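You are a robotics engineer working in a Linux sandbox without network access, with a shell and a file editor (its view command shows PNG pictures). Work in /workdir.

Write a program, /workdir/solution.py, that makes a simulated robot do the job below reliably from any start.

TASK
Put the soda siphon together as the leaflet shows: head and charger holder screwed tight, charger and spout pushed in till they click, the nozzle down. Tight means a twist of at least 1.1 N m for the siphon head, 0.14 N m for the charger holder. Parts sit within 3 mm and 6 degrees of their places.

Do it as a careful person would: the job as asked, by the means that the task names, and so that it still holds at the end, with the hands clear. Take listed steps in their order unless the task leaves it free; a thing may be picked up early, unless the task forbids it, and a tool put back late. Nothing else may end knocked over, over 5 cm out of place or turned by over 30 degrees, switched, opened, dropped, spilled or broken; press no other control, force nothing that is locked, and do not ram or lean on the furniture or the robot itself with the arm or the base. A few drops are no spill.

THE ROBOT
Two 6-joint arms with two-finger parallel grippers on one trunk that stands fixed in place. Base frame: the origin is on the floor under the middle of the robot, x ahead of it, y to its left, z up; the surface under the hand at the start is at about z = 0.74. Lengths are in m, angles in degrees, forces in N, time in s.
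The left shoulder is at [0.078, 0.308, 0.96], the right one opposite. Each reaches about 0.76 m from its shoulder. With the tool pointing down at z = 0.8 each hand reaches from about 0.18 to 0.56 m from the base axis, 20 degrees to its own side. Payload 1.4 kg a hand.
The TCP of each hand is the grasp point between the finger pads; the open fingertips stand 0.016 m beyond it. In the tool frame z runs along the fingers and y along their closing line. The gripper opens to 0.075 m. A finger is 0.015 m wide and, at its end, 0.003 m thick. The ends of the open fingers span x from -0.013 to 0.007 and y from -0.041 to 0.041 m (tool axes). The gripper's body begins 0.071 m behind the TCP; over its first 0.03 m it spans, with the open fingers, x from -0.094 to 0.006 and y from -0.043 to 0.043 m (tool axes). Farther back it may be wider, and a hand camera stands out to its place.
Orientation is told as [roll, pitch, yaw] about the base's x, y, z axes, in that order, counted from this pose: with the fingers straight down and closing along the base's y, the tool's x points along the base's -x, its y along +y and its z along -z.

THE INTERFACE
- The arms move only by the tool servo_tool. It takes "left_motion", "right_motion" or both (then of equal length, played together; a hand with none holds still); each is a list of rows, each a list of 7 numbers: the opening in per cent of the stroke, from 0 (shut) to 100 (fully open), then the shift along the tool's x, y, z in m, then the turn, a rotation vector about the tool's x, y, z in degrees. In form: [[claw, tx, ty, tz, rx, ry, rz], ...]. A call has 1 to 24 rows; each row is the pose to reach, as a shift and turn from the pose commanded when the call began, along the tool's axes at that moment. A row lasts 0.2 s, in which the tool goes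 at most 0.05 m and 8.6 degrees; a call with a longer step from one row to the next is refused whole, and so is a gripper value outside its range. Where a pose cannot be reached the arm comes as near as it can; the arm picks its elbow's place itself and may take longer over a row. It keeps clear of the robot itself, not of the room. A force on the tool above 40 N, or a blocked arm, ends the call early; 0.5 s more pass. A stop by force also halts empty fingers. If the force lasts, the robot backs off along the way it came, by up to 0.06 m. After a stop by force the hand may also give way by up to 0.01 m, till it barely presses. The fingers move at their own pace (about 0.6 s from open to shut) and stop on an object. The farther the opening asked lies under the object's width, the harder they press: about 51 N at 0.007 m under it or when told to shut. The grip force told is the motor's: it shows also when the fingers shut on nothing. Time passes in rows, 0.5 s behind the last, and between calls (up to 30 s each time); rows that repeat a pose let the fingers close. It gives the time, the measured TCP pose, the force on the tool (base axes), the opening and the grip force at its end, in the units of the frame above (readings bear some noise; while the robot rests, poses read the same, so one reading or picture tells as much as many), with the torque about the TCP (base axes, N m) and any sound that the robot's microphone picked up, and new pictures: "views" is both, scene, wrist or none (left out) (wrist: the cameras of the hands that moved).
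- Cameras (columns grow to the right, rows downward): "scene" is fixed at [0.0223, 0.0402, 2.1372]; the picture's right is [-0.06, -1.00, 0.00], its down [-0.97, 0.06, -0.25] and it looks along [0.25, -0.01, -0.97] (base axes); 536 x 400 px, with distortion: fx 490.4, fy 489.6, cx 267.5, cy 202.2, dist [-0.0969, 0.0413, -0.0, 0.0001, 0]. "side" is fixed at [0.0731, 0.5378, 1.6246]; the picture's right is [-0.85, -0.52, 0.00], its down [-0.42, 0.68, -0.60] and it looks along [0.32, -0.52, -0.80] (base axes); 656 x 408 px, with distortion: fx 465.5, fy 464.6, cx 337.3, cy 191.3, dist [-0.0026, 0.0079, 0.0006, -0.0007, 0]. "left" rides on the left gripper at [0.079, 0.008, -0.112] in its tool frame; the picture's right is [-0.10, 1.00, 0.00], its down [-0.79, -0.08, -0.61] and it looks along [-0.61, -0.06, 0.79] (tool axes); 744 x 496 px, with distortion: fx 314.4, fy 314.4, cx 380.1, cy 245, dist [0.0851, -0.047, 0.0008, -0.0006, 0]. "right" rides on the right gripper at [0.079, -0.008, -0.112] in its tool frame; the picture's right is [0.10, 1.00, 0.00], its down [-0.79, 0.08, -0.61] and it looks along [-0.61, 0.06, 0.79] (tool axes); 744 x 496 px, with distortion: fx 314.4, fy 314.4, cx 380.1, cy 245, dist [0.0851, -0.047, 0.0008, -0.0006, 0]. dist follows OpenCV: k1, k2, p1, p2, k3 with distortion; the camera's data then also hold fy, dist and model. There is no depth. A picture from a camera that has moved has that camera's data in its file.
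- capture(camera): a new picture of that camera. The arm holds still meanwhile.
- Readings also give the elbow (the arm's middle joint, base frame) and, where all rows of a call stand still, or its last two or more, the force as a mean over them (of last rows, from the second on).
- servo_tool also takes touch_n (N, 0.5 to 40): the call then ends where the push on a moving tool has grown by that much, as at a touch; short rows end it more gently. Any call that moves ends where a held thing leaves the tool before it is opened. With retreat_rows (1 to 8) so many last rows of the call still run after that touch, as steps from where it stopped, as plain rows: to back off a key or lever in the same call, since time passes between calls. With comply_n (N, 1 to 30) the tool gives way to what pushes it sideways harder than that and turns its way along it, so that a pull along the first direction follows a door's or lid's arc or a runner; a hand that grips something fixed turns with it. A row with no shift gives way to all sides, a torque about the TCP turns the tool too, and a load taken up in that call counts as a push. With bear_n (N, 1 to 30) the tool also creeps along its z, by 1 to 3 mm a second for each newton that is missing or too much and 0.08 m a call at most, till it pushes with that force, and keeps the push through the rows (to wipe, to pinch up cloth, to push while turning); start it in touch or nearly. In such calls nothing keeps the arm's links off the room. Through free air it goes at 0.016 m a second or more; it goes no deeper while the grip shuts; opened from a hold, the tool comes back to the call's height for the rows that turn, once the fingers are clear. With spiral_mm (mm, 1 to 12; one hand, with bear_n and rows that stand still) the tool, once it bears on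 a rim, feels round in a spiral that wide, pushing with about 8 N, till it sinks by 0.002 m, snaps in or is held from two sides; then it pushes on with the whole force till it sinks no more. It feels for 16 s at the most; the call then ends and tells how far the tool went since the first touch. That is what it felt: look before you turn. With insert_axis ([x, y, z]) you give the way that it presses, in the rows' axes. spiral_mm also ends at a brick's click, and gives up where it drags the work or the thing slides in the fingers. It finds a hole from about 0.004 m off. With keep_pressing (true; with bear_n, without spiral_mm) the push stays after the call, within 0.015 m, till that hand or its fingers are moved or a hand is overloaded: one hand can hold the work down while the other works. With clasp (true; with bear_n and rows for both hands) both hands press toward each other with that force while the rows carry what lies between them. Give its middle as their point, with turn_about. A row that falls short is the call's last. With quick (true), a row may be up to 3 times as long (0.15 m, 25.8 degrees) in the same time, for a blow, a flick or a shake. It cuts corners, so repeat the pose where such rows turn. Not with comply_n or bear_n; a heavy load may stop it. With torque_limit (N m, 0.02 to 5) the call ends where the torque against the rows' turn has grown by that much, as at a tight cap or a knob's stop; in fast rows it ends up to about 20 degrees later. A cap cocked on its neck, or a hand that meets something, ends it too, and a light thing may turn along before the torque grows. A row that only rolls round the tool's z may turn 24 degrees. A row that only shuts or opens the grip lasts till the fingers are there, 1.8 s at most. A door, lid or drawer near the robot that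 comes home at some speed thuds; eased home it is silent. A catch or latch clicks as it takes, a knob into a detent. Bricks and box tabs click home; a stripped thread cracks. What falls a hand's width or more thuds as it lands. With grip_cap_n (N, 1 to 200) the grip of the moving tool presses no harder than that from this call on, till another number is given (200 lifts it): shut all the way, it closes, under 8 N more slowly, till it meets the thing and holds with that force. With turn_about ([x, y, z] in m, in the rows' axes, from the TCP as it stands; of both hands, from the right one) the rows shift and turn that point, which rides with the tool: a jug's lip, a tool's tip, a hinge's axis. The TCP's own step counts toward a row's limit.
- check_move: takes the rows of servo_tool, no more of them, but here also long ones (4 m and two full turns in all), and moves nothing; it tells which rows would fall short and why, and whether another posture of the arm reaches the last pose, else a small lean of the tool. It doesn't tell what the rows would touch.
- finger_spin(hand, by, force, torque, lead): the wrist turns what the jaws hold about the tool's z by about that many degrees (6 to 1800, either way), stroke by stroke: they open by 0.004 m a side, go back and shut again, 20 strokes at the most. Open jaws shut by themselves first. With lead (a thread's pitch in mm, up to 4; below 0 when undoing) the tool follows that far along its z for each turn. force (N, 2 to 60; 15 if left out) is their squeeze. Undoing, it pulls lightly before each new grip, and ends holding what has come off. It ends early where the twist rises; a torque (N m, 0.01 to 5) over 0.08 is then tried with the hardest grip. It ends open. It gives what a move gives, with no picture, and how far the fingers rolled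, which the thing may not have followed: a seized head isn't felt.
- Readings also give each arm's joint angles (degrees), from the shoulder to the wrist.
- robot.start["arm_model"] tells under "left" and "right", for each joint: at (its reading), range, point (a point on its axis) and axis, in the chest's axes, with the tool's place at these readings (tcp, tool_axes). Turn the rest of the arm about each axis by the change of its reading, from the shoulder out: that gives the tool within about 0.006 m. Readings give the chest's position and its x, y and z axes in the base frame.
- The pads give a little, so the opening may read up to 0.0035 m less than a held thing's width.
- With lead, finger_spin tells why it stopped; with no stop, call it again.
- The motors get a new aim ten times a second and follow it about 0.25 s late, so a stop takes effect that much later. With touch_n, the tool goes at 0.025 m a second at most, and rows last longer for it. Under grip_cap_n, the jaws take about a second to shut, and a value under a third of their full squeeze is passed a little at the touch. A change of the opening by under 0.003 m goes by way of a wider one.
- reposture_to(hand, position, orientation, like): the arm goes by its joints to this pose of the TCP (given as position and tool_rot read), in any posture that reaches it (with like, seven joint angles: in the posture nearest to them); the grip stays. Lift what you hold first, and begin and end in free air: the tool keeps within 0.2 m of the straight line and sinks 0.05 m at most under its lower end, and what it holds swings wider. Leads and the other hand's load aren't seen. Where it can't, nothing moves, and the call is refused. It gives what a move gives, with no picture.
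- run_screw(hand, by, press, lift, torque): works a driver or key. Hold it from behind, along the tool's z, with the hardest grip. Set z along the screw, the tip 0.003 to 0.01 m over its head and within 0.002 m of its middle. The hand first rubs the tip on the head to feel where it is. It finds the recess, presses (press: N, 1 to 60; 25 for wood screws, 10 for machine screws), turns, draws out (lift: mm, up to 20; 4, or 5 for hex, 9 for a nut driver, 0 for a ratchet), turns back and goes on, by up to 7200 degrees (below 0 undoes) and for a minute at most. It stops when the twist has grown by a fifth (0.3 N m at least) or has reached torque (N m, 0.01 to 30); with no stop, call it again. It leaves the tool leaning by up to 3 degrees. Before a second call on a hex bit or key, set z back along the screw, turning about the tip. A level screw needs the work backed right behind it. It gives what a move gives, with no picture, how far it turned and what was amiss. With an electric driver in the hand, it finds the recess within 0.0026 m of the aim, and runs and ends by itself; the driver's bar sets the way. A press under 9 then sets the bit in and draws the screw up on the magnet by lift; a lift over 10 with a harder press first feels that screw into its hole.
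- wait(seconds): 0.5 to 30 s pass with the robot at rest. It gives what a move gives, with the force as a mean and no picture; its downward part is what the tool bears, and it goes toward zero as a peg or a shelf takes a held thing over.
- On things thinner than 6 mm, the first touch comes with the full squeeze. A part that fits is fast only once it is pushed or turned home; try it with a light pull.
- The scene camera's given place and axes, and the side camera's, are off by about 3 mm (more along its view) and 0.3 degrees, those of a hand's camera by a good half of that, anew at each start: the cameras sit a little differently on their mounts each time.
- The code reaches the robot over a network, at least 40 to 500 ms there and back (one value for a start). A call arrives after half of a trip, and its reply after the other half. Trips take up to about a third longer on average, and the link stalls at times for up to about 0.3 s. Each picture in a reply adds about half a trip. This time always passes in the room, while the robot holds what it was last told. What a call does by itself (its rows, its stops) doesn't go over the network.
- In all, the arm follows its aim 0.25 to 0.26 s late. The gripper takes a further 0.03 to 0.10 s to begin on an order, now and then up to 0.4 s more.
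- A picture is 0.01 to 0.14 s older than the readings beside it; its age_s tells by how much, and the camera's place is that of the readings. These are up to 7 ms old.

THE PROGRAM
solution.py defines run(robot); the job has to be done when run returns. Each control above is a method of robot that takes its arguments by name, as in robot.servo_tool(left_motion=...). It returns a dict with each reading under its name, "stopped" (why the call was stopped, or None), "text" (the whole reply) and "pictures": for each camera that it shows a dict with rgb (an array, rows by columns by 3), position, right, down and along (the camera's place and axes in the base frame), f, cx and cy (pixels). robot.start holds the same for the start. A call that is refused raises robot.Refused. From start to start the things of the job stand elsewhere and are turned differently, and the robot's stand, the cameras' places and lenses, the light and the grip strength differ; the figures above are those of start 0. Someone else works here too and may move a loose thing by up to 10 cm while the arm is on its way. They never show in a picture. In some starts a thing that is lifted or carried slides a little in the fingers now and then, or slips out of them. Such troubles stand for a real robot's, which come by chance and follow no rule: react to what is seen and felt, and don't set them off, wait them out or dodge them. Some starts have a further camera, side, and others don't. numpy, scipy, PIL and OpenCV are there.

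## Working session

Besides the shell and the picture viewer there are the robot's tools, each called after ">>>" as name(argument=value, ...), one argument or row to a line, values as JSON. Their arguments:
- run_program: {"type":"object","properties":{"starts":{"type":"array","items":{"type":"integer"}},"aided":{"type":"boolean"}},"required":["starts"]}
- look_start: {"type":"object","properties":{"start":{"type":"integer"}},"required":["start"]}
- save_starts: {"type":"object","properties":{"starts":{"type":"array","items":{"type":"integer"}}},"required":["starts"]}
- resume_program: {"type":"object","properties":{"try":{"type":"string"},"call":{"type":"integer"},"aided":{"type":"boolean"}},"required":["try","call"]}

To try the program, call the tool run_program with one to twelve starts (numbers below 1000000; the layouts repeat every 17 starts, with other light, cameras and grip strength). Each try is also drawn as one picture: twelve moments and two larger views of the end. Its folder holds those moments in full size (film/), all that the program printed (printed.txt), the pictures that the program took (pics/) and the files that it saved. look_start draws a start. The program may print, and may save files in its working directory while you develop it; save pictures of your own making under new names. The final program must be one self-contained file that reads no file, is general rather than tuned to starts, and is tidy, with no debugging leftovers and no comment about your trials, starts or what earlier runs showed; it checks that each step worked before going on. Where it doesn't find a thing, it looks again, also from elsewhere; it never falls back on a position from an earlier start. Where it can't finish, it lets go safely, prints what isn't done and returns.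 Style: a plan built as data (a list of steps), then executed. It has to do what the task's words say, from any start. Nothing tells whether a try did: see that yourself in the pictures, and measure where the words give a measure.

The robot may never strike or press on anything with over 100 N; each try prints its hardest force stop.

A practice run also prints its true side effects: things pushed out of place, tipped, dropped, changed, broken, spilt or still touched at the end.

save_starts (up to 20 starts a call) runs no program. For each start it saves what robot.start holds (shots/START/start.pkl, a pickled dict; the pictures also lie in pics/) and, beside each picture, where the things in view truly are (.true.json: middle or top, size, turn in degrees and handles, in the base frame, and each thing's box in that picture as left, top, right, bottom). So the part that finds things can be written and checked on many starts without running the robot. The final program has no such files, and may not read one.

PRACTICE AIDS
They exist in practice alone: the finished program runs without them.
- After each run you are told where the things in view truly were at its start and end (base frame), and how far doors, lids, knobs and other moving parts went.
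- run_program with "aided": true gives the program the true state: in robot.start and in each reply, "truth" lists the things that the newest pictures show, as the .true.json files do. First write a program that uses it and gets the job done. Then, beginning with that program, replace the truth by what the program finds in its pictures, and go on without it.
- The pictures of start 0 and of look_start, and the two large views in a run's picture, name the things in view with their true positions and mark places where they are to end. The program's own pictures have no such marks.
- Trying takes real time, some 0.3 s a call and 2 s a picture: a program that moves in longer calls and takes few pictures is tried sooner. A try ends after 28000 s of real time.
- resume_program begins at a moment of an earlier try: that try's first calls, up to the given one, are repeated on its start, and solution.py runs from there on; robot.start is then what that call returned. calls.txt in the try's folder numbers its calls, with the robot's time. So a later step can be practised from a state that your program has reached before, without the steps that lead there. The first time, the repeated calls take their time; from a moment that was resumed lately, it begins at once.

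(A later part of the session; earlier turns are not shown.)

```bash
cd /workdir; cat src/i_plan.py
```

```text
# ---------------------------------------------------------------- the parts, and where to take them

@dataclasses.dataclass(frozen=True)
class Grip:
    """The middle between the fingers' contacts, the width there and how far the fingertips
    reach past it, in mm; and the leans of the tool that suit it, in degrees."""
    at: tuple
    width: float
    bite: float
    tilts: tuple
    cost: float = 0.0
    slants: tuple = (0,)
    yaws: tuple = (0,)
    flips: tuple = (0, 180)

    def grasps(self):
        """The tool's poses in the part's axes. A shallow bite is taken with the fingers' leading corner."""
        R = tool_turns(self.tilts, [0], self.flips)
        corner = max(5.5 - self.bite, 0) * np.clip(-4 * R[:, 2, 0], -1, 1)
        frames = pose(np.array(self.at) * MM, turn(Z, self.yaws)[:, None] @ turn(X, self.slants)).reshape(-1, 1, 4, 4)
        return (frames @ pose(R=R) @ pose((np.outer(-corner, X) + (self.bite - 16) * Z) * MM)).reshape(-1, 4, 4)

    def opening(self):
        return min(STROKE, (self.width + 20) * MM)

    def middle(self):
        return (16 - self.bite) * MM * Z


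@dataclasses.dataclass(frozen=True)
class Part:
    """How a part is held and how it goes on its base. It enters along its own axis `way`, over `entry` mm,
    with `play` mm to spare at the mouth, and is let go `over` mm short of its seat; below 0 it is pressed.
    It passes further `rims` so many mm short of its seat. The helping hand has the grip `hold` on the siphon.
    While the part stands, the fingers may come as `near` to some things as given in mm."""
    grips: tuple
    base: str = None
    seat: np.ndarray = None
    entry: float = 0.0
    play: float = 0.0
    over: float = 0.0
    way: tuple = (0, 0, -1)
    rims: tuple = ()
    round: bool = True
    snaps: bool = False
    hold: Grip = None
    near: dict = dataclasses.field(default_factory=dict)

    def seats(self):
        return self.seat @ (SPINS if self.way[2] else SPINS[:1])


@dataclasses.dataclass(frozen=True)
class Thread:
    """How a part is screwed on: it sinks by `pitch` mm a turn and `travel` mm in all. From a twist of `snug` N m on
    it is turned in steps of `step` degrees toward a twist of `aim`; `enough` makes it tight."""
    grip: Grip
    hold: Grip
    pitch: float
    travel: float
    snug: float
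    enough: float
    aim: float
    step: float


def seat(x, y, z, yaw=0):
    return pose(np.array([x, y, z]) * MM, turn(Z, yaw))


def spins(degrees):
    return pose(R=turn(Z, degrees))


WORKER, HELPER = "right", "left"
BODY = Grip((0, 0, 95), 59.6, 17, (76, 80), flips=(180,))
COLLAR = Grip((0, 0, 164.5), 49.6, 16, (72, 76, 80), flips=(180,))
PARTS = {
    "foot": Part((Grip((0, 35.6, 16), 8.5, 4.5, (0, 15, 30), slants=(14,)),)),
    "bottle": Part((Grip((0, 0, 154), 35.2, 10, (0, 10, 20, 30, 45)), Grip((0, 0, 85), 59.6, 14, (45, 60, 75, 90), 3)),
                   "foot", seat(0, 0, 5), 17, 2.5, -3),
    "sleeve": Part((Grip((0, 0, 53), 35.2, 5, (0, 10, 20, 30, 45, 60, 75)),
                    Grip((0, 0, 16), 27.2, 6, (90, 115, 130, 145), 3)),
                   "bottle", seat(0, 0, 115), 50, 2.3, 4),
    "tube": Part((Grip((0, 0, 152.5), 29.6, 5, (30, 40, 50, 60, 70, 80, 95)), Grip((0, 0, 112), 8, 6, (60, 85, 110, 125))),
                 "sleeve", seat(0, 0, -94), 150, 5, 9),
    "gasket": Part((Grip((0, 0, 3.6), 32, 2.2, (0, 10, 20, 30)),), "tube", seat(0, 0, 155), 16, 2.2, 0.5),
    "head": Part((Grip((0, 0, 46.5), 36, 4, (0, 10, -10, 20, -20, 30, -30), yaws=(90,)),), "bottle", seat(0, 0, 162), 22, 1.8, -1,
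                 rims=(9,), round=False),
    "spout": Part((Grip((-17, 0, 0), 16.2, 5, (0, 10, 20, 30, 45)), Grip((-22, 0, 0), 16.2, 5, (0, -7, -14, -21, -30), 1),
                   Grip((-19, 0, 0), 16.2, 5, (-20, 0, 15, 30), 3, (-78, -66, 66, 78))),
                  "head", seat(0, -32.3, 45, 90), 12, 1.3, 0, (1, 0, 0), round=False, snaps=True, hold=COLLAR,
                  near={"block": 0.5}),
    "charger": Part((Grip((0, 0, 42), 17.8, 14, (0, 10, 20, 30, 45)), Grip((0, 0, 45), 17.8, 5, (30, 45, 60, 75, 90), 2)),
                    "head", seat(52, 0, 45), 10, 2, 0, snaps=True, hold=COLLAR),
    "holder": Part((Grip((0, 0, 48), 30.2, 13, (0, 10, 20, 30, 45)), Grip((0, 0, 48), 30.2, 8, (30, 45, 60, 75, 90), 2)),
                   "head", seat(52, 0, 47.3), 63, 2.5, -1, rims=(7,), hold=COLLAR),
}
THREADS = {
    "head": Thread(Grip((0, 0, 46.5), 36, 4, (10, 15, 20), yaws=(90,), flips=(0,)), BODY, 3, 8.6, 0.3, 1.25, 1.5, 5),
    "holder": Thread(Grip((0, 0, 50), 30.2, 10, (10, 15, 20, 25), flips=(0,)), COLLAR, 2, 5.5, 0.1, 0.25, 0.38, 3),
}
SPINS = spins(np.arange(0, 360, 15))
STAND_OFF = 0.055
LIFT = 0.045
HOVER = 0.018
PARKED = {side: pose((0.25, 0.35 * OUTWARD[side], 1.0), tool_turns([8], [0])[0]) for side in SIDES}


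def backed(tool, distance):
    return tool @ pose(-distance * Z)


def leaning(tools):
    return degrees_between(tools[..., :3, 2], -Z) / 30


def yaw_of(T):
    return np.degrees(np.arctan2(T[..., 1, 0], T[..., 0, 0]))


def off_seat(belief, name):
    """How far a part is short of its seat and beside it, in mm, and by how many degrees it leans there."""
    part = PARTS[name]
    T, mouth = inverse(part.seat) @ belief.relative(name, part.base)[0], -np.array(part.way) * part.entry * MM
    off = (apply(T, mouth) - mouth) / MM
    return -off @ part.way, norm(cross(off, np.array(part.way))), degrees_between(T[:3, 2], Z)


def seated(belief, name, sunk=0.0):
    if name not in belief.local or belief.parent[name] != PARTS[name].base:
        return False
    short, beside, lean = off_seat(belief, name)
    return abs(short + sunk) < 3 and beside < 3 and lean < 5


def rate(room, tools, **near):
    """A cost for each row of tool poses; infinite where one is out of reach or too near to something.
    Things named may come as near as given, in mm."""
    q, free = room.belief.posture(room.side, tools)
    free = free.min(-1)
    cost, chosen = np.full(free.shape, np.inf), free > 2
    if chosen.any():
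        gaps = room.gaps(q[chosen].reshape(-1, 6)).reshape(chosen.sum(), tools.shape[-3], -1).min(1)
        least, easy = room.needs(4, **near), room.needs(22, **{name: gap + 0.1 for name, gap in near.items()})
        cost[chosen] = np.where((gaps >= least).all(1), 5 * ramp(free[chosen], 14, 2) ** 2
                                + 6 * (ramp(gaps, easy, least) ** 2).sum(1), np.inf)
    return cost


def room_for(rig, side, steadied=False, **options):
    """The room as it will be with the other arm out of the way, unless that arm holds something or is to."""
    belief, other = rig.belief.copy(), OTHER[side]
    if other not in rig.grips:
        belief.moved(other, rig.steady if steadied else belief.posture(other, PARKED[other])[0])
    return Room(belief, rig.widths, side, **options)


def rate_grasps(rig, side, grip, tools, lift=0.0, without=(), **near):
    """Costs of coming to these tool poses with open fingers, and of lifting from there."""
    stations = [tools, rig.belief.eased(side, backed(tools, STAND_OFF))] + [shifted(tools, lift * Z)] * (lift > 0)
    return rate(room_for(rig, side, width=grip.opening(), without=without), np.stack(stations, -3), **near)


def rate_picks(rig, side, name, grip):
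    """For each grasp of a grip, the cost of taking a part with it and the best turn of it about the part."""
    belief, part = rig.belief, PARTS[name]
    T = belief.pose(name)
    turns = spins(np.degrees(np.arctan2(T[2, 1], T[2, 0]))) @ SPINS if part.round else SPINS[:1]
    tools = T @ turns @ grip.grasps()[:, None]
    near = {other: -2.5 for other in belief.stack(name)} | {"table": 0.3, name: 0.5} | part.near
    cost = rate_grasps(rig, side, grip, tools, LIFT, **near) + leaning(tools) + grip.cost
    cost += (abs(T[2, 2]) < 0.7) * 40 * np.abs(tools[..., 2, 1])
    return cost.min(1), turns[cost.argmin(1)]


def rate_placings(rig, side, name, grip, grasps, goals, entry=0):
    """Costs by grasp and by pose that the part may be put in: on its base if it enters there, else on the table."""
    part, tools = PARTS[name], goals @ grasps[:, None]
    out = (-rotate(axes(goals), part.way) if entry else Z) * (entry * MM + HOVER)
    near = {other: -2.5 for other in rig.belief.stack(part.base)} if entry else part.near
    stations = [tools, shifted(tools, out / 2), shifted(tools, out), rig.belief.eased(side, backed(tools, 0.04))]
    room = room_for(rig, side, bool(entry and part.hold), width=(grip.width + 12) * MM, without=[name])
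    return rate(room, np.stack(stations, 2), table=0.3, **near) + leaning(tools)


@dataclasses.dataclass
class Choice:
    cost: float
    side: str
    grip: Grip
    grasp: np.ndarray
    spin: np.ndarray


def choose(rig, name, goals, entry=0, sides=SIDES):
    """The best hand and grasp to take a part and put it in one of the goal poses."""
    best = Choice(np.inf, None, None, None, None)
    for grip, side in itertools.product(PARTS[name].grips, sides):
        if grip.cost < best.cost:
            (cost, turns), grasps = rate_picks(rig, side, name, grip), grip.grasps()
            for i in np.flatnonzero(cost < best.cost):
                total = cost[i] + rate_placings(rig, side, name, grip, grasps[i, None], goals, entry).min()
                best = Choice(total, side, grip, grasps[i], turns[i]) if total < best.cost else best
    return best


def choose_hold(rig, grip, without=()):
    """The cost of the best hold on the bottle from the side, and that grasp."""
    grasps = (spins(np.arange(0, 360, 3)) @ grip.grasps()[:, None]).reshape(-1, 4, 4)
    cost = rate_grasps(rig, HELPER, grip, rig.belief.pose("bottle") @ grasps, without=without, bottle=2, head=3, table=6)
    return cost.min(), grasps[cost.argmin()]


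def choose_stroke(rig, name, grip, wanted):
    """The grasp from which a part can be turned farthest toward so many degrees clockwise, and how far that is.
    The head leaves room for the fingers on two sides only."""
    turns = -np.sign(wanted) * np.arange(0, 360, 5)
    grasps = spins(turns) @ grip.grasps()[:, None]
    cost = rate_grasps(rig, WORKER, grip, rig.belief.pose(name) @ grasps, without=[name], tube=-9, gasket=-9)
    ahead = sliding_window_view(np.tile(cost, 2), len(turns), 1)[:, :len(turns)]
    reach = np.minimum(5 * (np.cumsum(ahead, -1) < np.inf).sum(-1) - 5, abs(wanted))
    askew = 0 if PARTS[name].round else np.abs((turns + 90) % 180 - 90)
    merit = np.where(askew <= 20, reach - 1.5 * askew - 2 * cost, -np.inf)
    best = np.unravel_index(merit.argmax(), merit.shape)
    if not np.isfinite(merit[best]) or reach[best] <= 0:
        raise Trouble(f"the hand has no room to turn the {name}")
    return grasps[best], np.sign(wanted) * reach[best]


# ---------------------------------------------------------------- places on the table

def inside_table(belief, points):
    """How far points are from the table's edges; the leaflet stands at the middle of its back."""
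    x, y = np.moveaxis(points - origin(belief.pose("leaflet")), -1, 0)[:2]
    return np.minimum(np.minimum(x + 0.355, -x), 0.38 - np.abs(y))


def crowding(belief, name, poses, others):
    """For each pose, the gap that a thing would have to some others and to the table's edges."""
    centres, radii = apply(poses, SHAPES[name].filling[:, :3]), SHAPES[name].filling[:, 3]
    gaps = [SHAPES[other].gap(belief.pose(other), centres, radii, 0.15) for other in others]
    return np.min(gaps + [inside_table(belief, centres) - radii], (0, -1))


def off_work(name, poses, spots):
    """The gap between a thing and the siphon on its spot, or the hand that holds it while that thing still waits."""
    offsets = (apply(poses, SHAPES[name].filling[:, :3]) - spots[..., None, :]) * [1, 1, 0]
    if name not in PARTS or PARTS[name].hold:
        arm = turn(Z, 60) @ X
        offsets = offsets - np.clip(offsets @ arm, 0, 0.25)[..., None] * arm
    return (norm(offsets) - SHAPES[name].filling[:, 3]).min(-1) - 0.045


def choose_spot(belief):
    """Where to build the siphon, in reach of both hands, and the parts that are in the way there."""
    x, y = (a.ravel() for a in np.meshgrid(np.arange(0.245, 0.375, 0.005), np.arange(-0.13, 0.075, 0.005)))
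    spots = np.vstack([origin(belief.pose("foot")), np.c_[x, y, 0 * x + TABLE]])
    cost = norm((spots[:, :2] - (0.305, -0.055)) / (0.05, 0.06)) ** 2 + 2 * (np.arange(len(spots)) > 0)
    cost += 10 * ramp(norm(spots[:, :2] - (0.06, 0.30)), 0.42, 0.38)
    cost += 8 * ramp(norm(spots[:, :2] - (0.06, -0.30)), 0.40, 0.48) + 50 * ramp(inside_table(belief, spots), 0.07, 0.045)
    cost += 20 * ramp(belief.pose("leaflet")[0, 3] - spots[:, 0], 0.16, 0.12)
    gaps = {name: off_work(name, belief.pose(name), spots) for name in belief.things() if name not in ("foot", "leaflet")}
    gaps["block"] = gaps["block"] + 0.005
    for name, gap in gaps.items():
        cost += 2.5 * ramp(gap, 0.05, 0.015) ** 2 + (gap < 0.015) * {"block": 50, "spout": 50, "charger": 8}.get(name, 1.5)
    best = cost.argmin()
    return spots[best], [name for name in PARTS if name in gaps and name != "spout" and gaps[name][best] < 0.015]


def wanted_grasps(rig, name, onward):
    """The grasps (cost, hand, grip, grasp) that can take a part from where it is, and those with which
    one of the onward hands can bring it to its seat; the best first."""
    belief, part, hand = rig.belief, PARTS[name], rig.belief.root(name)
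    ends = [[(0, hand, rig.grips[hand], inverse(belief.local[name]))] if hand in SIDES else
            [(cost, side, grip, grasp) for side in SIDES if side not in rig.grips for grip in part.grips
             for cost, grasp in zip(rate_picks(rig, side, name, grip)[0], grip.grasps())]]
    if onward:
        seats = belief.pose(part.base) @ part.seats()
        ends.append([(cost, side, grip, grasp) for side in onward for grip in part.grips for cost, grasp in zip(
            rate_placings(rig, side, name, grip, grip.grasps(), seats, part.entry).min(1) + grip.cost, grip.grasps())])
    return [sorted((option for option in options if option[0] < np.inf), key=lambda option: option[0]) for options in ends]


def rate_places(rig, name, places, ends):
    """A cost for each row of poses of a part; one grasp of each of the ends must be possible there."""
    total = np.zeros(len(places))
    for options in ends:
        total += np.min([np.full(len(places), np.inf)] + [
            cost + rate_placings(rig, side, name, grip, grasp[None], places.reshape(-1, 4, 4)).reshape(len(places), -1).min(1)
            for cost, side, grip, grasp in options], 0)
    return total


def table_places(rig, name, rest):
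    """Free places for a part to rest in some way, each a row of poses that look alike, and a cost for each."""
    belief = rig.belief
    centred = shifted(rest.pose(), -apply(rest.pose(), SHAPES[name].centre) * [1, 1, 0])
    x, y = (a.ravel() for a in np.meshgrid(np.arange(0.22, 0.50, 0.025), np.arange(-0.36, 0.37, 0.03)))
    places = pose(np.c_[x, y, 0 * x + TABLE])[:, None] @ SPINS[::2] @ centred
    places = places if PARTS[name].round and abs(centred[2, 2]) > 0.99 else places.reshape(-1, 1, 4, 4)
    gaps = np.minimum(crowding(belief, name, places, set(belief.things()) - {name}), off_work(name, places, rig.spot) - 0.015)
    crowded, far = 8 * ramp(gaps.min(1), 0.06, 0.012) ** 2, norm(origin(places[:, 0]) - origin(belief.pose(name)))
    order = np.argsort(crowded + far + np.arange(len(places)) % 7 / 3)
    chosen = order[crowded[order] < 8][:480 // places.shape[1]]
    return places[chosen], crowded[chosen] + 3 * far[chosen] + rest.cost


def free_place(rig, name, onward=()):
    """Poses on the table that a part can be brought to, and from which one of the onward hands can bring it to its seat."""
    ends, best = wanted_grasps(rig, name, onward), (np.inf, None)
    choices = [table_places(rig, name, rest) for rest in RESTS[name] if rest.mm < 1]
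    for count in (7, 24):
        for places, cost in choices:
            if cost.min(initial=np.inf) < best[0]:
                cost = cost + rate_places(rig, name, places, [options[:count] for options in ends])
                best = min(best, (cost.min(), places[cost.argmin()]), key=lambda place: place[0])
        if best[0] < np.inf:
            return best[1]
    raise Trouble(f"there is no place to put the {name} down")


def swung(spout, degrees):
    """Poses of the spout, turned about its nozzle."""
    return spout @ seat(-35.7, 0, 0) @ spins(degrees) @ seat(35.7, 0, 0)


# ---------------------------------------------------------------- places to look from

GAZE = pose(origin(MOUNT) * [1, 0, 1], turn(Y, -21))


def viewpoint(rig, side, points, doubt=None, subject=(), later=(), distances=(0.2, 0.26, 0.32), tilts=(15, 35, 55, 72)):
    """The posture from which a hand's camera shows some points of a subject unhidden and takes most of the doubt
    away, or None. It stays well clear of the other arm, also in the postures that this will take later."""
    belief, other = rig.belief, OTHER[side]
    turns = tool_turns(tilts, np.arange(0, 360, 20), (0, 60, -60, 120, -120))
    gazes = np.concatenate([backed(pose(points.mean(0), turns), distance) for distance in distances])
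    tools, room, cost = gazes @ inverse(GAZE), Room(belief, rig.widths, side), np.zeros(len(gazes))
    for posture in (belief.q[other], *later):
        ahead, free = belief.copy(), np.isfinite(cost)
        ahead.moved(other, posture)
        cost[free] = np.maximum(cost[free], rate(Room(ahead, rig.widths, side), tools[free, None], arm=38))
    free = np.isfinite(cost)
    if not free.any():
        return None
    q, eyes, along = belief.posture(side, tools[free])[0], origin(gazes[free]), gazes[free][:, :3, 2]
    balls = [np.column_stack(robot_balls(belief, other, belief.q[other], rig.widths[other]))]
    balls += [np.c_[apply(belief.pose(n), SHAPES[n].filling[:, :3]), SHAPES[n].filling[:, 3]]
              for n in belief.things() if n not in subject]
    balls = np.vstack(balls)
    offsets, spans = balls[:, :3] - points[:, None], (eyes[:, None] - points)[:, :, None]
    nearest = np.clip(dot(offsets, spans) / dot(spans, spans), 0, 1)[..., None] * spans
    cost = cost[free] + 12 * ramp((norm(offsets - nearest) - balls[:, 3]).min(-1), 0.02, 0).mean(1)
    if doubt is not None:
        grain = (norm(eyes - points.mean(0)) * 0.004)[:, None, None]
        told = (np.eye(3) - 0.95 * along[:, :, None] * along[:, None]) / grain ** 2
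        left = np.linalg.inv(np.linalg.inv(doubt + (0.1 * MM) ** 2 * np.eye(3)) + told)
        cost += 8 * np.sqrt(np.linalg.eigvalsh(left)[:, -1]) / MM
    best = q[np.argsort(cost + effort(belief.q[side], q) / 80)[:9:3]]
    return next((goal for goal in best if route(room, belief.q[side], goal) is not None), None)
```

```bash
cd /workdir; cat src/f_find.py src/k_main.py
```

```text
# ---------------------------------------------------------------- finding the things

BENCH = ((0.13, 0.64), (-0.58, 0.48))
IN_BLOCK = pose(R=turn(Z, [0, 180])) @ pose(np.array([50.2, 18, 47]) * MM, turn(Z, 90))
# name: its colour, the middle of that colour in the thing (mm), half its width (mm), turns to try (degrees)
MARKS = {
    "bottle": ("red", (0, 0, 70), 30, [0]),
    "gasket": ("orange", (0, 0, 4), 14, [0]),
    "foot": ("black", (0, 0, 10), 40, [0]),
    "block": ("wood", (0, 0, 28), 45, range(0, 180, 20)),
    "tube": ("blue", (0, 0, 148), 11, range(0, 360, 15)),
    "sleeve": ("white top", (0, 0, 56), 17, [0]),
    "holder": ("black", (0, 0, 40), 16, [0]),
    "charger": ("gold", (0, 0, 38), 10, [0]),
    "head": ("gold", (52, 0, 50), 9, range(0, 360, 20)),
    "spout": ("black", (-18, 0, 0), 10, range(0, 360, 20)),
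}
ENOUGH = {"bottle": 0.4, "gasket": 0.4, "foot": 0.35, "block": 0.35, "tube": 0.3, "sleeve": 0.35, "holder": 0.4,
          "charger": 0.35, "head": 0.3, "spout": 0.3, "left": 0.3, "right": 0.3}
MOVED = (spread((12, 12, 0.1), (0.1, 0.1, 12)), spread((2, 2, 5), (5, 5, 15)), spread((5, 1, 5), (4, 10, 4)))


@dataclasses.dataclass(frozen=True)
class Rest:
    """A way to rest on the table: the thing's height in mm, its turn from upright in degrees,
    by how many mm and degrees these may be off, and the cost of putting it down so."""
    height: float = 0.0
    lean: tuple = (0, 0, 0)
    mm: float = 0.1
    degrees: float = 0.1
    fallen: bool = False
    cost: float = 0.0

    def pose(self):
        return pose(self.height * MM * Z, rot_exp(np.radians(self.lean)))


def fallen(height, *lean):
    return Rest(height, lean, 0.7, 1, True, 3)


RESTS = {name: [Rest()] for name in MARKS} | {
    "bottle": [Rest(), fallen(29.8, 0, 90, 0)],
    "sleeve": [Rest(), fallen(13.2, 0, 85, 0), fallen(56, 0, 180, 0)],
    "tube": [Rest(4, (0, 86, 0), 0.7, 0.5), Rest(8, (0, 21, 0), 5, 6)],
    "holder": [Rest(), fallen(15.1, 0, 90, 0)],
    "charger": [Rest(cost=8), fallen(8.9, 0, 90, 0)],
    "spout": [fallen(8.1, 78, 0, 0), fallen(8.1, -78, 0, 0)],
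}


def patches_of(view, camera, scene, colour, height, size, count):
    """Places at this height over the table where the picture shows an unexplained patch of a colour."""
    cell = 3 * MM
    grid = np.stack(np.meshgrid(*(np.arange(*span, cell) for span in BENCH), [height]), -1)[:, :, 0]
    seen = apply(inverse(camera), grid)
    uv = view.lens.pixels(seen)
    level = sample(view.colour(colour), uv) * view.lens.inside(uv)
    lit = level > 0.1
    depth, surface, _ = cast(scene, unit(seen[lit]))
    level[lit] *= (depth > norm(seen[lit]) - 15 * MM) & (np.array(PALETTE)[surface] != colour)
    scale = size * MM / cell
    level = cv2.morphologyEx(level, cv2.MORPH_CLOSE, np.ones((2 * int(min(scale, 5)) + 1,) * 2))
    blob = cv2.GaussianBlur(level, (0, 0), 0.6 * scale) - 0.9 * cv2.GaussianBlur(level, (0, 0), 1.8 * scale)
    peaks = (blob >= cv2.dilate(blob, np.ones((2 * int(scale) + 1,) * 2))) & (blob > 0.1)
    return grid[peaks][np.argsort(-blob[peaks])[:count]]


class Eyes:
    """Keeps the belief in step with the hand cameras' pictures."""

    def __init__(self, belief, widths, grey):
        self.belief, self.widths, self.grey = belief, widths, grey
        self.mishaps, self.misses = False, collections.Counter()

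    def view(self, side, picture):
        return View(side, picture, self.grey[side])

    def learn_grey(self, side, shots):
        """The table's colour in this camera: the middle of the brighter half of the table's middle."""
        grid = np.stack(np.meshgrid(np.linspace(0.2, 0.46, 40), np.linspace(-0.3, 0.2, 60), [TABLE]), -1).reshape(-1, 3)
        colours = []
        for camera, picture in shots:
            lens = Lens(picture)
            uv = lens.pixels(apply(inverse(camera), grid))
            u, v = uv[lens.inside(uv) & (uv[:, 1] < 200)].astype(int).T
            colours.append(picture["rgb"][v, u])
        colours = np.vstack(colours).astype(float) + 1
        shade = colours / colours.mean(1, keepdims=True)
        self.grey[side] = np.median(shade, 0) * np.percentile(colours.mean(1), 60)

    def match(self, view, name, belief=None):
        belief = belief or self.belief
        scene = scenery(belief, self.widths, view.camera)
        shape, _ = scene.pop(name)
        prior, J = belief.relative(name, view.camera)
        match = Match(view, shape, prior, J @ belief.P @ J.T, list(scene.values()))
        match.name, match.J = name, J
        return match

    def accept(self, match):
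        self.belief.update(match.J, *match.evidence())

    def track(self, view, name, widely=False):
        """Refines a known thing. True if it is seen, False if it should show but does not, else None.
        It may also be sought widely, in case it has moved on the table, in the fingers or on its base."""
        belief, parent = self.belief, self.belief.parent[name]
        match, enough = self.match(view, name), ENOUGH[name] * (0.85 if parent is None else 0.6)
        if not match.find() or match.outline.share < 0.25:
            return None
        plain = match.outline.share > 0.6 and match.blur() < 20
        match.polish()
        support = match.support * (norm(match.z) < 5.5 and match.outline.share > 0.2)
        if widely and support < 0.6:
            trial = belief.copy()
            trial.loosen(name, MOVED[bool(parent) + (parent in SIDES)], SHAPES[name].centre)
            wide = self.match(view, name, trial)
            if wide.find() and wide.draw():
                wide.scan(6)
                wide.polish()
            if wide.support > max(enough + 0.08, support + 0.1) and wide.outline.share > 0.3 and norm(wide.z) < 4.5:
                belief.P, match, support = trial.P, wide, wide.support
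        self.note(view, match)
        if support > enough:
            self.accept(match)
            return True
        return False if plain and support < 0.55 * enough else None

    def note(self, view, match):
        pass

    def guesses(self, view, name, belief):
        """For each likely place of a thing: how many pixels it may be off, and the ways that it may rest there."""
        colour, mark, size, turns = MARKS[name]
        if name == "spout" and "block" in belief.local:
            for hole in IN_BLOCK:
                yield 6, [(hole, spread((1.5, 1.5, 1), (3, 2, 6)), "block")]
        camera, scene = belief.pose(view.camera), list(scenery(belief, self.widths, view.camera).values())
        for rest in (rest for rest in RESTS[name] if self.mishaps or not rest.fallen):
            yaws = range(0, 360, 15) if rest.fallen and rest.lean[1] < 180 else turns
            poses = pose(TABLE * Z, turn(Z, yaws)) @ rest.pose()
            marks = apply(poses, SHAPES[name].centre if rest.fallen else np.array(mark) * MM)
            cov = spread((60, 60, rest.mm), (rest.degrees, rest.degrees, np.ptp(yaws) / len(yaws)))
            slack = (0.5 + rest.fallen) * size + 3
            for place in patches_of(view, camera, scene, colour, marks[0, 2], size, 3):
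                yield (int(4 + slack * MM * view.lens.f[0] / norm(place - origin(camera))),
                       [(T, cov, None) for T in shifted(poses, place - marks)])

    def candidates(self, view, name):
        """The best fit for each likely place of a thing, best first."""
        belief, found = self.belief.copy(), []
        belief.forget(name)
        for reach, ways in list(self.guesses(view, name, belief)):
            trials = []
            for way in ways:
                belief.put(name, *way)
                match = self.match(view, name, belief)
                match.start = way
                if match.draw() and match.outline.share > 0.45:
                    match.scan(reach, bends=len(ways) == 1)
                    trials.append(match)
            trials = sorted(trials, key=lambda m: -m.support)[:3]
            for match in trials:
                if match.draw():
                    match.scan(5)
                match.polish()
            trials = [m for m in trials if m.support > 0 and m.outline.share > 0.45]
            found += sorted(trials, key=lambda m: -m.support)[:1]
        return sorted(found, key=lambda m: -m.support)

    def adopt(self, match):
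        self.belief.put(match.name, *match.start)
        self.accept(match)
        if self.belief.parent[match.name] == "block":
            self.belief.attach(match.name, None)

    def track_all(self, view, sought=()):
        """Refines the known things, the surest to be told first; returns what was told of each."""
        seen = {name: self.track(view, name, name in sought) for name in MARKS if name in self.belief.local}
        for name, verdict in seen.items():
            self.misses[name] = 0 if verdict else self.misses[name] + (verdict is False)
        return seen

    def track_fingers(self, view):
        """The fingers show where the camera sits on its hand."""
        return self.track(view, view.side)


class Shot:
    """A picture with the postures that it was taken in."""

    def __init__(self, eyes, side, picture):
        self.side, self.picture = side, picture
        self.q, self.heading = dict(eyes.belief.q), dict(eyes.belief.heading)

    def recall(self, eyes):
        for side in SIDES:
            eyes.belief.moved(side, self.q[side])
        eyes.belief.heading = dict(self.heading)
        return self.picture and eyes.view(self.side, self.picture)


def find_leaflet(eyes, shots):
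    """Tries all places of the leaning sheet for a border that is white inside and not outside."""
    share, zero = np.linspace(0.02, 0.98, 30), np.zeros(30)
    border = [(np.c_[zero + out, (share - 0.5) * 420], 1) for out in (5, 295)]
    border += [(np.c_[share * 300, zero + y], 1) for y in (-205, 205)]
    border += [(np.c_[zero + out, (share - 0.5) * 420], -1) for out in (-8, 308)]
    border += [(np.c_[share * 300, zero + y], -1) for y in (-218, 218)]
    up, across = np.vstack([b[0] for b in border]).T
    points, signs = np.c_[up * 0.543, across, up * 0.84] * MM, np.repeat([b[1] for b in border], 30)
    x, y, yaw = (a.ravel() for a in np.meshgrid(np.arange(0.46, 0.66, 0.007), np.arange(-0.22, 0.22, 0.008), [-3, 0, 3]))
    poses, score = pose(np.c_[x, y, 0 * x + TABLE], turn(Z, yaw)), 0
    for shot in shots:
        view = shot.recall(eyes)
        uv = view.lens.pixels(apply(inverse(eyes.belief.pose(view.camera)) @ poses, points))
        white = cv2.GaussianBlur(view.colour("paper"), (0, 0), 1.5)
        score = score + (sample(white, uv) * view.lens.inside(uv)) @ signs
    eyes.belief.put("leaflet", poses[score.argmax()], spread(0, 0))


def find_in_shots(eyes, shots, name):
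    """Adopts the place of a thing that most of the pictures agree on."""
    best, now = None, Shot(eyes, None, None)
    for shot in shots:
        for match in eyes.candidates(shot.recall(eyes), name)[:1]:
            if match.support < ENOUGH[name]:
                continue
            trial = Eyes(eyes.belief.copy(), eyes.widths, eyes.grey)
            trial.adopt(match)
            votes = [trial.track(other.recall(trial), name) for other in shots if other is not shot]
            merit = match.support - ENOUGH[name] + 0.1 * votes.count(True) - 0.15 * votes.count(False)
            if merit > (best[0] if best else 0):
                best = merit, trial.belief
        if best and best[0] > 0.3:
            break
    if best:
        vars(eyes.belief).update(vars(best[1]))
    now.recall(eyes)
    return bool(best)


def read_survey(eyes, shots):
    """Finds the things, and the arms' errors with them, from pictures of the whole table."""
    belief, now = eyes.belief, Shot(eyes, None, None)
    for side in SIDES:
        eyes.learn_grey(side, [(belief.arm_at(side, s.q[side])[0] @ MOUNTS[side], s.picture)
                               for s in shots if s.side == side])
    for shot in shots:
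        view = shot.recall(eyes)
        eyes.track_fingers(view)
        eyes.track_all(view)
        for name in ("bottle", "gasket", "foot", "block"):
            if name not in belief.local:
                for match in eyes.candidates(view, name)[:1]:
                    if match.support > ENOUGH[name] + 0.15 and match.outline.share > 0.7:
                        eyes.adopt(match)
    belief.P = belief.first_doubt.copy()
    for name in belief.things():
        belief.loosen(name, spread((8, 8, 0.1), (0.1, 0.1, 3)))
    for side in SIDES:
        for name in (side + " offset", side + " base"):
            belief.P[belief.slot[name], belief.slot[name]] *= 0.25
    for shot in shots:
        view = shot.recall(eyes)
        eyes.track_fingers(view)
        eyes.track_all(view)
    find_leaflet(eyes, shots)
    for name in ("bottle", "gasket", "foot", "block", "spout", "tube", "head", "charger", "holder", "sleeve"):
        if name not in belief.local:
            find_in_shots(eyes, shots, name)
    now.recall(eyes)
    eyes.mishaps = True
    eyes.misses.clear()


PLAN = [
    ("look over the table", survey),
    ("stand the foot in the middle", place_foot),
    ("set the bottle in the foot", fit, "bottle"),
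    ("put the sleeve in the neck", fit, "sleeve"),
    ("put the riser tube in", fit, "tube"),
    ("lay the gasket on the tube", fit, "gasket"),
    ("set the head on the bottle", fit, "head"),
    ("screw the head tight", screw, "head"),
    ("turn the siphon toward the hands", swivel),
    ("push the spout in", fit, "spout"),
    ("push the charger in", fit, "charger"),
    ("set the holder over the charger", fit, "holder"),
    ("screw the holder tight", screw, "holder"),
    ("take the hands away", stand_clear),
]
TRIES = 6


def attempt(rig, action, arguments):
    """Tries a step until it works; False if it does not."""
    for _ in range(TRIES):
        try:
            tidy_up(rig, arguments)
            action(rig, *arguments)
            return True
        except Trouble as trouble:
            print(f"Trouble: {trouble}.")
    return False


def run(robot):
    rig = Rig(robot)
    for number, (_, action, *arguments) in enumerate(PLAN):
        if not attempt(rig, action, arguments):
            rig.missing.clear()
            attempt(rig, stand_clear, ())
            print("Not done:", "; ".join(step[0] for step in PLAN[number:]))
            return
    print("The siphon is put together.")
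```

```bash
cd /workdir; cat src/h_motion.py; cat src/z*.py mk.sh; cat t43.py t45.py
```

```text
# ---------------------------------------------------------------- moving

STROKE = 0.075
STIFFNESS = np.array([80, 80, 80, 10, 10, 10])
FRICTION = np.radians([0.32, 1.1, 0.66, 0.76, 0.58, 0.6])


class Trouble(Exception):
    """A step did not go as planned."""


class Drive:
    """The command of an arm's joints. They stick: a moving joint trails its command by middle +- band."""

    def __init__(self, q):
        self.command, self.known = q, True
        self.trail = np.c_[np.zeros(6), FRICTION]
        self.P = np.tile(np.diag(np.radians([0.25, 0.1]) ** 2), (6, 1, 1))
        self.heading = np.zeros(6)

    def edge(self, heading):
        return self.trail[:, 0] + heading * self.trail[:, 1]

    def lead(self, q, change):
        """How far the command must run ahead for the joints to go on from q by this change."""
        heading, lag = np.sign(change), self.command - q
        edge = self.edge(heading)
        taken_up = (heading == self.heading) & ((lag - edge) * heading > -0.5 * self.trail[:, 1])
        known = np.where(taken_up | ((lag - edge) * heading > 0), lag, edge - heading * np.radians(0.1))
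        lead = edge + (known - edge) * np.exp(-np.abs(change) / np.radians(2))
        return np.where(np.abs(change) > np.radians(0.02), lead, lag)

    def learn(self, before, goal, q):
        """Takes in where the joints came to rest after a move in free air."""
        moved, lag = np.minimum((q - before) * np.sign(goal - before), np.abs(goal - before)) > np.radians(0.15), self.command - q
        self.heading = np.where(moved, np.sign(q - before), self.heading)
        if not self.known:
            self.command, self.known = q + np.where(moved, self.edge(self.heading), np.clip(lag, self.edge(-1), self.edge(1))), True
            self.P[:, 0, 0] += np.radians(0.25) ** 2
            return
        self.P += np.diag(np.radians([0.045, 0.008]) ** 2) * min(1 + effort(before, q), 30)
        H = np.c_[np.ones(6), self.heading] * moved[:, None]
        PH = rotate(self.P, H)
        gain = PH / (dot(H, PH) + np.radians(0.17) ** 2)[:, None]
        self.trail += gain * np.clip(lag - self.edge(self.heading), -0.025, 0.025)[:, None]
        self.trail[:, 1] = np.clip(self.trail[:, 1], 0.65 * FRICTION, 1.35 * FRICTION)
        self.P -= gain[:, :, None] * PH[:, None, :]

    def lose(self, q):
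        """The robot has changed the command by itself."""
        self.command, self.known, self.heading = q + self.trail[:, 0], False, np.zeros(6)


class Rig:
    """The robot with what is known of it, and its moves in true poses."""

    def __init__(self, robot):
        self.robot = robot
        self.chains = {side: Chain(robot.start, side) for side in SIDES}
        self.belief, self.widths = Belief(self.chains), {}
        self.eyes = Eyes(self.belief, self.widths, {})
        self.claw = {side: 100.0 for side in SIDES}
        self.grips, self.missing, self.heard, self.spot, self.steady = {}, {}, "", None, None
        self.read(robot.start)
        self.drives = {side: Drive(self.belief.q[side]) for side in SIDES}

    def read(self, reply):
        self.reply = reply
        for side in SIDES:
            self.belief.moved(side, self.chains[side].read(reply))
            self.widths[side] = reply[side + "_width"]

    def call(self, name, **arguments):
        try:
            reply = getattr(self.robot, name)(**arguments)
        except self.robot.Refused as refusal:
            raise Trouble(f"the robot refused a call ({refusal})") from None
        self.heard += str(reply.get("heard") or "")
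        if "clock" in reply:
            self.read(reply)
        return reply

    def lose(self, name):
        """A thing has to be looked for, near where it last was. What it bears is expected to be on it still."""
        belief = self.belief
        borne = [other for other in belief.stack(name) if other != name and belief.root(name) == name]
        self.missing[name] = belief.pose(name), {other: (belief.local[other], belief.parent[other]) for other in borne}
        for other in (name, *borne):
            belief.forget(other)
            self.eyes.misses[other] = 0

    def feel_grips(self):
        """Fingers that have shut all the way have lost what they held."""
        for side in [side for side in self.grips if self.widths[side] < 2.5 * MM]:
            name = self.belief.load(side)
            del self.grips[side]
            if name:
                self.lose(name)
            raise Trouble(f"the {name or 'siphon'} has slipped out of the fingers")

    def picture(self, side):
        return self.call("capture", camera=side)["pictures"][side]

    def commands(self, side, path, pace):
        """Joint commands, one to a row, that take the arm along a path of postures in spite of its sticking."""
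        chain, drive = self.chains[side], copy.copy(self.drives[side])
        last, rows = self.belief.q[side], []
        for corner in path:
            change = corner - last
            dense = chain.frames(last + np.linspace(0, 1, 9)[:, None] * change)[0]
            steps = twist_to(dense[:-1], dense[1:])
            size = 8 * max(norm(steps[:, :3]).max() / 0.04, np.degrees(norm(steps[:, 3:]).max()) / 7)
            count = int(max(size, effort(last, corner) / 8) / pace) + 1
            part = last + np.arange(1, count + 1)[:, None] / count * change + drive.lead(last, change)
            first = twist_to(*chain.frames(np.array([drive.command, part[0]]))[0])
            if norm(first[:3]) > 0.047 or np.degrees(norm(first[3:])) > 8.1:
                rows += list(np.linspace(drive.command, part[0], 4)[1:-1])
            rows += list(part)
            last, drive.command, drive.heading = corner, part[-1], np.sign(change)
        return np.array(rows)

    def rows(self, side, commands):
        now, *poses = self.chains[side].frames(np.vstack([self.drives[side].command, commands]))[0]
        steps = inverse(now) @ np.array(poses)
        return np.c_[np.full(len(steps), self.claw[side]), origin(steps), np.degrees(rot_log(axes(steps)))].tolist()

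    def play(self, commands, **options):
        """Sends equally many commands to one arm or both; False if the call fell short."""
        for i in range(0, len(next(iter(commands.values()))), 24):
            motions = {side + "_motion": self.rows(side, rows[i:i + 24]) for side, rows in commands.items()}
            reply = self.call("servo_tool", **motions, **options)
            done = not reply["stopped"] and "out of reach" not in reply["text"]
            for side, rows in commands.items():
                self.drives[side].command = rows[i:i + 24][-1]
                for row in re.findall(side + r" hand out of reach\D*(\d+)", reply["text"]):
                    self.belief.barred.append((side, self.belief.q | {side: rows[min(i + int(row), len(rows) - 1)]}))
                if not done:
                    self.drives[side].lose(self.belief.q[side])
            self.feel_grips()
            if not done:
                return False
        return True

    def follow(self, side, path, pace=0.8, free=True, rest=2, **options):
        """Runs along a path of postures. In free air the joints' lag is learnt from the readings."""
        path = np.vstack([self.belief.q[side], path])
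        commands = self.commands(side, path[1:], pace)
        done = self.play({side: np.vstack([commands] + [commands[-1]] * rest)}, **options)
        if done and free and rest:
            self.drives[side].learn(*path[-2:], self.belief.q[side])
        return done

    def strain(self, side, force=(0, 0, 0), at=(0, 0, 0), torque=(0, 0, 0)):
        """What the command needs in addition for the hand to exert a force at a point of the room, and a torque."""
        q = self.belief.q[side]
        J = self.chains[side].jacobian(q + self.belief.joint_errors(side, q))[1]
        return np.r_[force, torque + np.cross(at - origin(self.belief.pose(side)), force)] @ J / STIFFNESS

    def ramp(self, goals, rest=2):
        """Changes the commands of one arm or both evenly."""
        count = max(int(effort(self.drives[side].command, goal) / 2) + 1 for side, goal in goals.items())
        share = np.minimum(np.arange(1, count + rest + 1) / count, 1)[:, None]
        return self.play({side: self.drives[side].command * (1 - share) + goal * share for side, goal in goals.items()})

    def relax(self, *sides):
        """The arms cease to press."""
        self.ramp({side: self.belief.q[side] + self.drives[side].trail[:, 0] for side in sides})
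        for side in sides:
            self.drives[side].heading = np.zeros(6)

    def miss(self, side, goal, point=(0, 0, 0)):
        """How far a point of the tool is from where it would be at the goal, and the tool's turn, in mm and degrees."""
        now = self.belief.pose(side)
        return (apply(now, point) - apply(goal, point)) / MM, np.degrees(norm(twist_to(now, goal)[3:]))

    def line(self, side, goal, step=0.03):
        """Postures on the straight way of the tool to a pose."""
        now = self.belief.pose(side)
        twist = twist_to(now, goal)
        count = int(max(norm(twist[:3]) / step, np.degrees(norm(twist[3:])) / 15)) + 1
        path, room = self.belief.posture(side, nudged(now, twist * np.arange(1, count + 1)[:, None] / count))
        if room.min() < -1.5:
            raise Trouble(f"the {side} hand cannot reach its goal")
        return path

    def go(self, side, goal, pace=0.5, **options):
        """Straight to a pose."""
        return self.follow(side, self.line(side, goal), pace, **options)

    def trim(self, side, goal, mm, point=(0, 0, 0), loose=Z, tries=6):
        """Small moves until a point of the tool is within mm of its place, or within 2.5 mm along loose.
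        Shoulder and elbow can only jump, so the wrist does the finest part."""
        for _ in range(tries):
            off, angle = self.miss(side, goal, point)
            across = np.eye(3) - np.outer(loose, loose)
            if abs(off @ loose) > 2.5 or angle > 1.5:
                self.go(side, goal, 0.15)
                continue
            if norm(across @ off) < mm:
                return True
            q = self.belief.q[side]
            T, J = self.chains[side].jacobian(q)
            reach = across @ (carry(rotate(axes(T), point)) @ J)[:3, 3:5]
            change = np.linalg.solve(reach.T @ reach + 0.03 ** 2 * np.eye(2), -reach.T @ off * MM)
            if np.degrees(norm(change)) > 1.2:
                self.go(side, goal, 0.15)
                continue
            change[norm(reach.T) * np.abs(change) < 0.4 * mm * MM] = 0
            self.follow(side, q + np.r_[0, 0, 0, change, 0], 0.3)
        return False

    def travel(self, side, goal, pace=0.8):
        """Through free air to a posture."""
        for _ in range(3):
            width = max(self.widths[side], self.claw[side] / 100 * STROKE)
            path = route(Room(self.belief, self.widths, side, width), self.belief.q[side], goal)
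            if path is None:
                break
            for i, corner in enumerate(path, 1):
                if not self.follow(side, corner, pace, rest=2 * (i == len(path))):
                    break
            else:
                return
        raise Trouble(f"the {side} arm finds no free way")

    def grip(self, side, width):
        """Sets the opening; 0 shuts the fingers on what is between them."""
        self.claw[side] = float(np.clip(width / STROKE * 100, 0, 100))
        return self.play({side: np.array([self.drives[side].command] * 2)})
#!/bin/bash
# mk.sh [resume state] [extra file]: development build
cd /workdir
{ echo 'import os; os.environ["OMP_NUM_THREADS"]="1"; os.environ["OPENBLAS_NUM_THREADS"]="1"'; cat src/[a-y]_*.py dev.py pk.py; echo "RESUME = '${1:+/workdir/runs/$1}'"; [ -n "$2" ] && cat $2; } > solution.py
python3 -c "import ast;ast.parse(open('solution.py').read())"
from lib import *
def rng(b,spots,grip,z,tilts):
    G=spins(np.arange(0,360,10))@dataclasses.replace(grip,tilts=tilts).grasps()[:,None]
    free=b.posture('right',pose(spots+z*Z)[:,None,None]@G)[1]>2
    return free.sum(-1)*10
for run in ('028_start21','028_start24','028_start20'):
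    b=state(run,2).belief; print(run,np.degrees(b.local['right offset']))
    ys=np.arange(-.12,.021,.02)
    for x in np.arange(.24,.381,.02):
        sp=np.c_[0*ys+x,ys,0*ys+TABLE]; r=rng(b,sp,THREADS['head'].grip,.163,(5,10,15,20,25,30)); h=rng(b,sp+(.043,-.03,0),THREADS['holder'].grip,.2,(10,15,20,25,30,35))
        print(f'{x:.2f}',' '.join(f'{a[1:4].max():3d}/{a.max():3d}@{5+5*a.argmax():2d}' for a in r),'|',' '.join(f'{a[:4].max():3d}/{a.max():3d}' for a in h))
print(np.degrees(b.chains['right'].limits))
from lib import *
d='028_start20'; ns,fs,C=captures(d); rig=state(d,'6_211'); b=rig.belief; rig.widths['right']=0; ims=[]
for n,f in zip(ns,fs):
    if 212<n<234:
        v=shot(rig,f,C,n); view=v.recall(rig.eyes); uv=view.lens.pixels(apply(inverse(b.pose(view.camera)),np.array([[.343,-.305,.777]])))[0]
        if view.lens.inside(uv[None])[0]:
            im=crop(v.picture['rgb'],*uv,150,150,2,False); cv2.putText(im,str(n),(5,15),0,.5,(255,0,0)); ims.append(im)
sheet(ims,4,'v.png')cat: 'src/z*.py': No such file or directory
```

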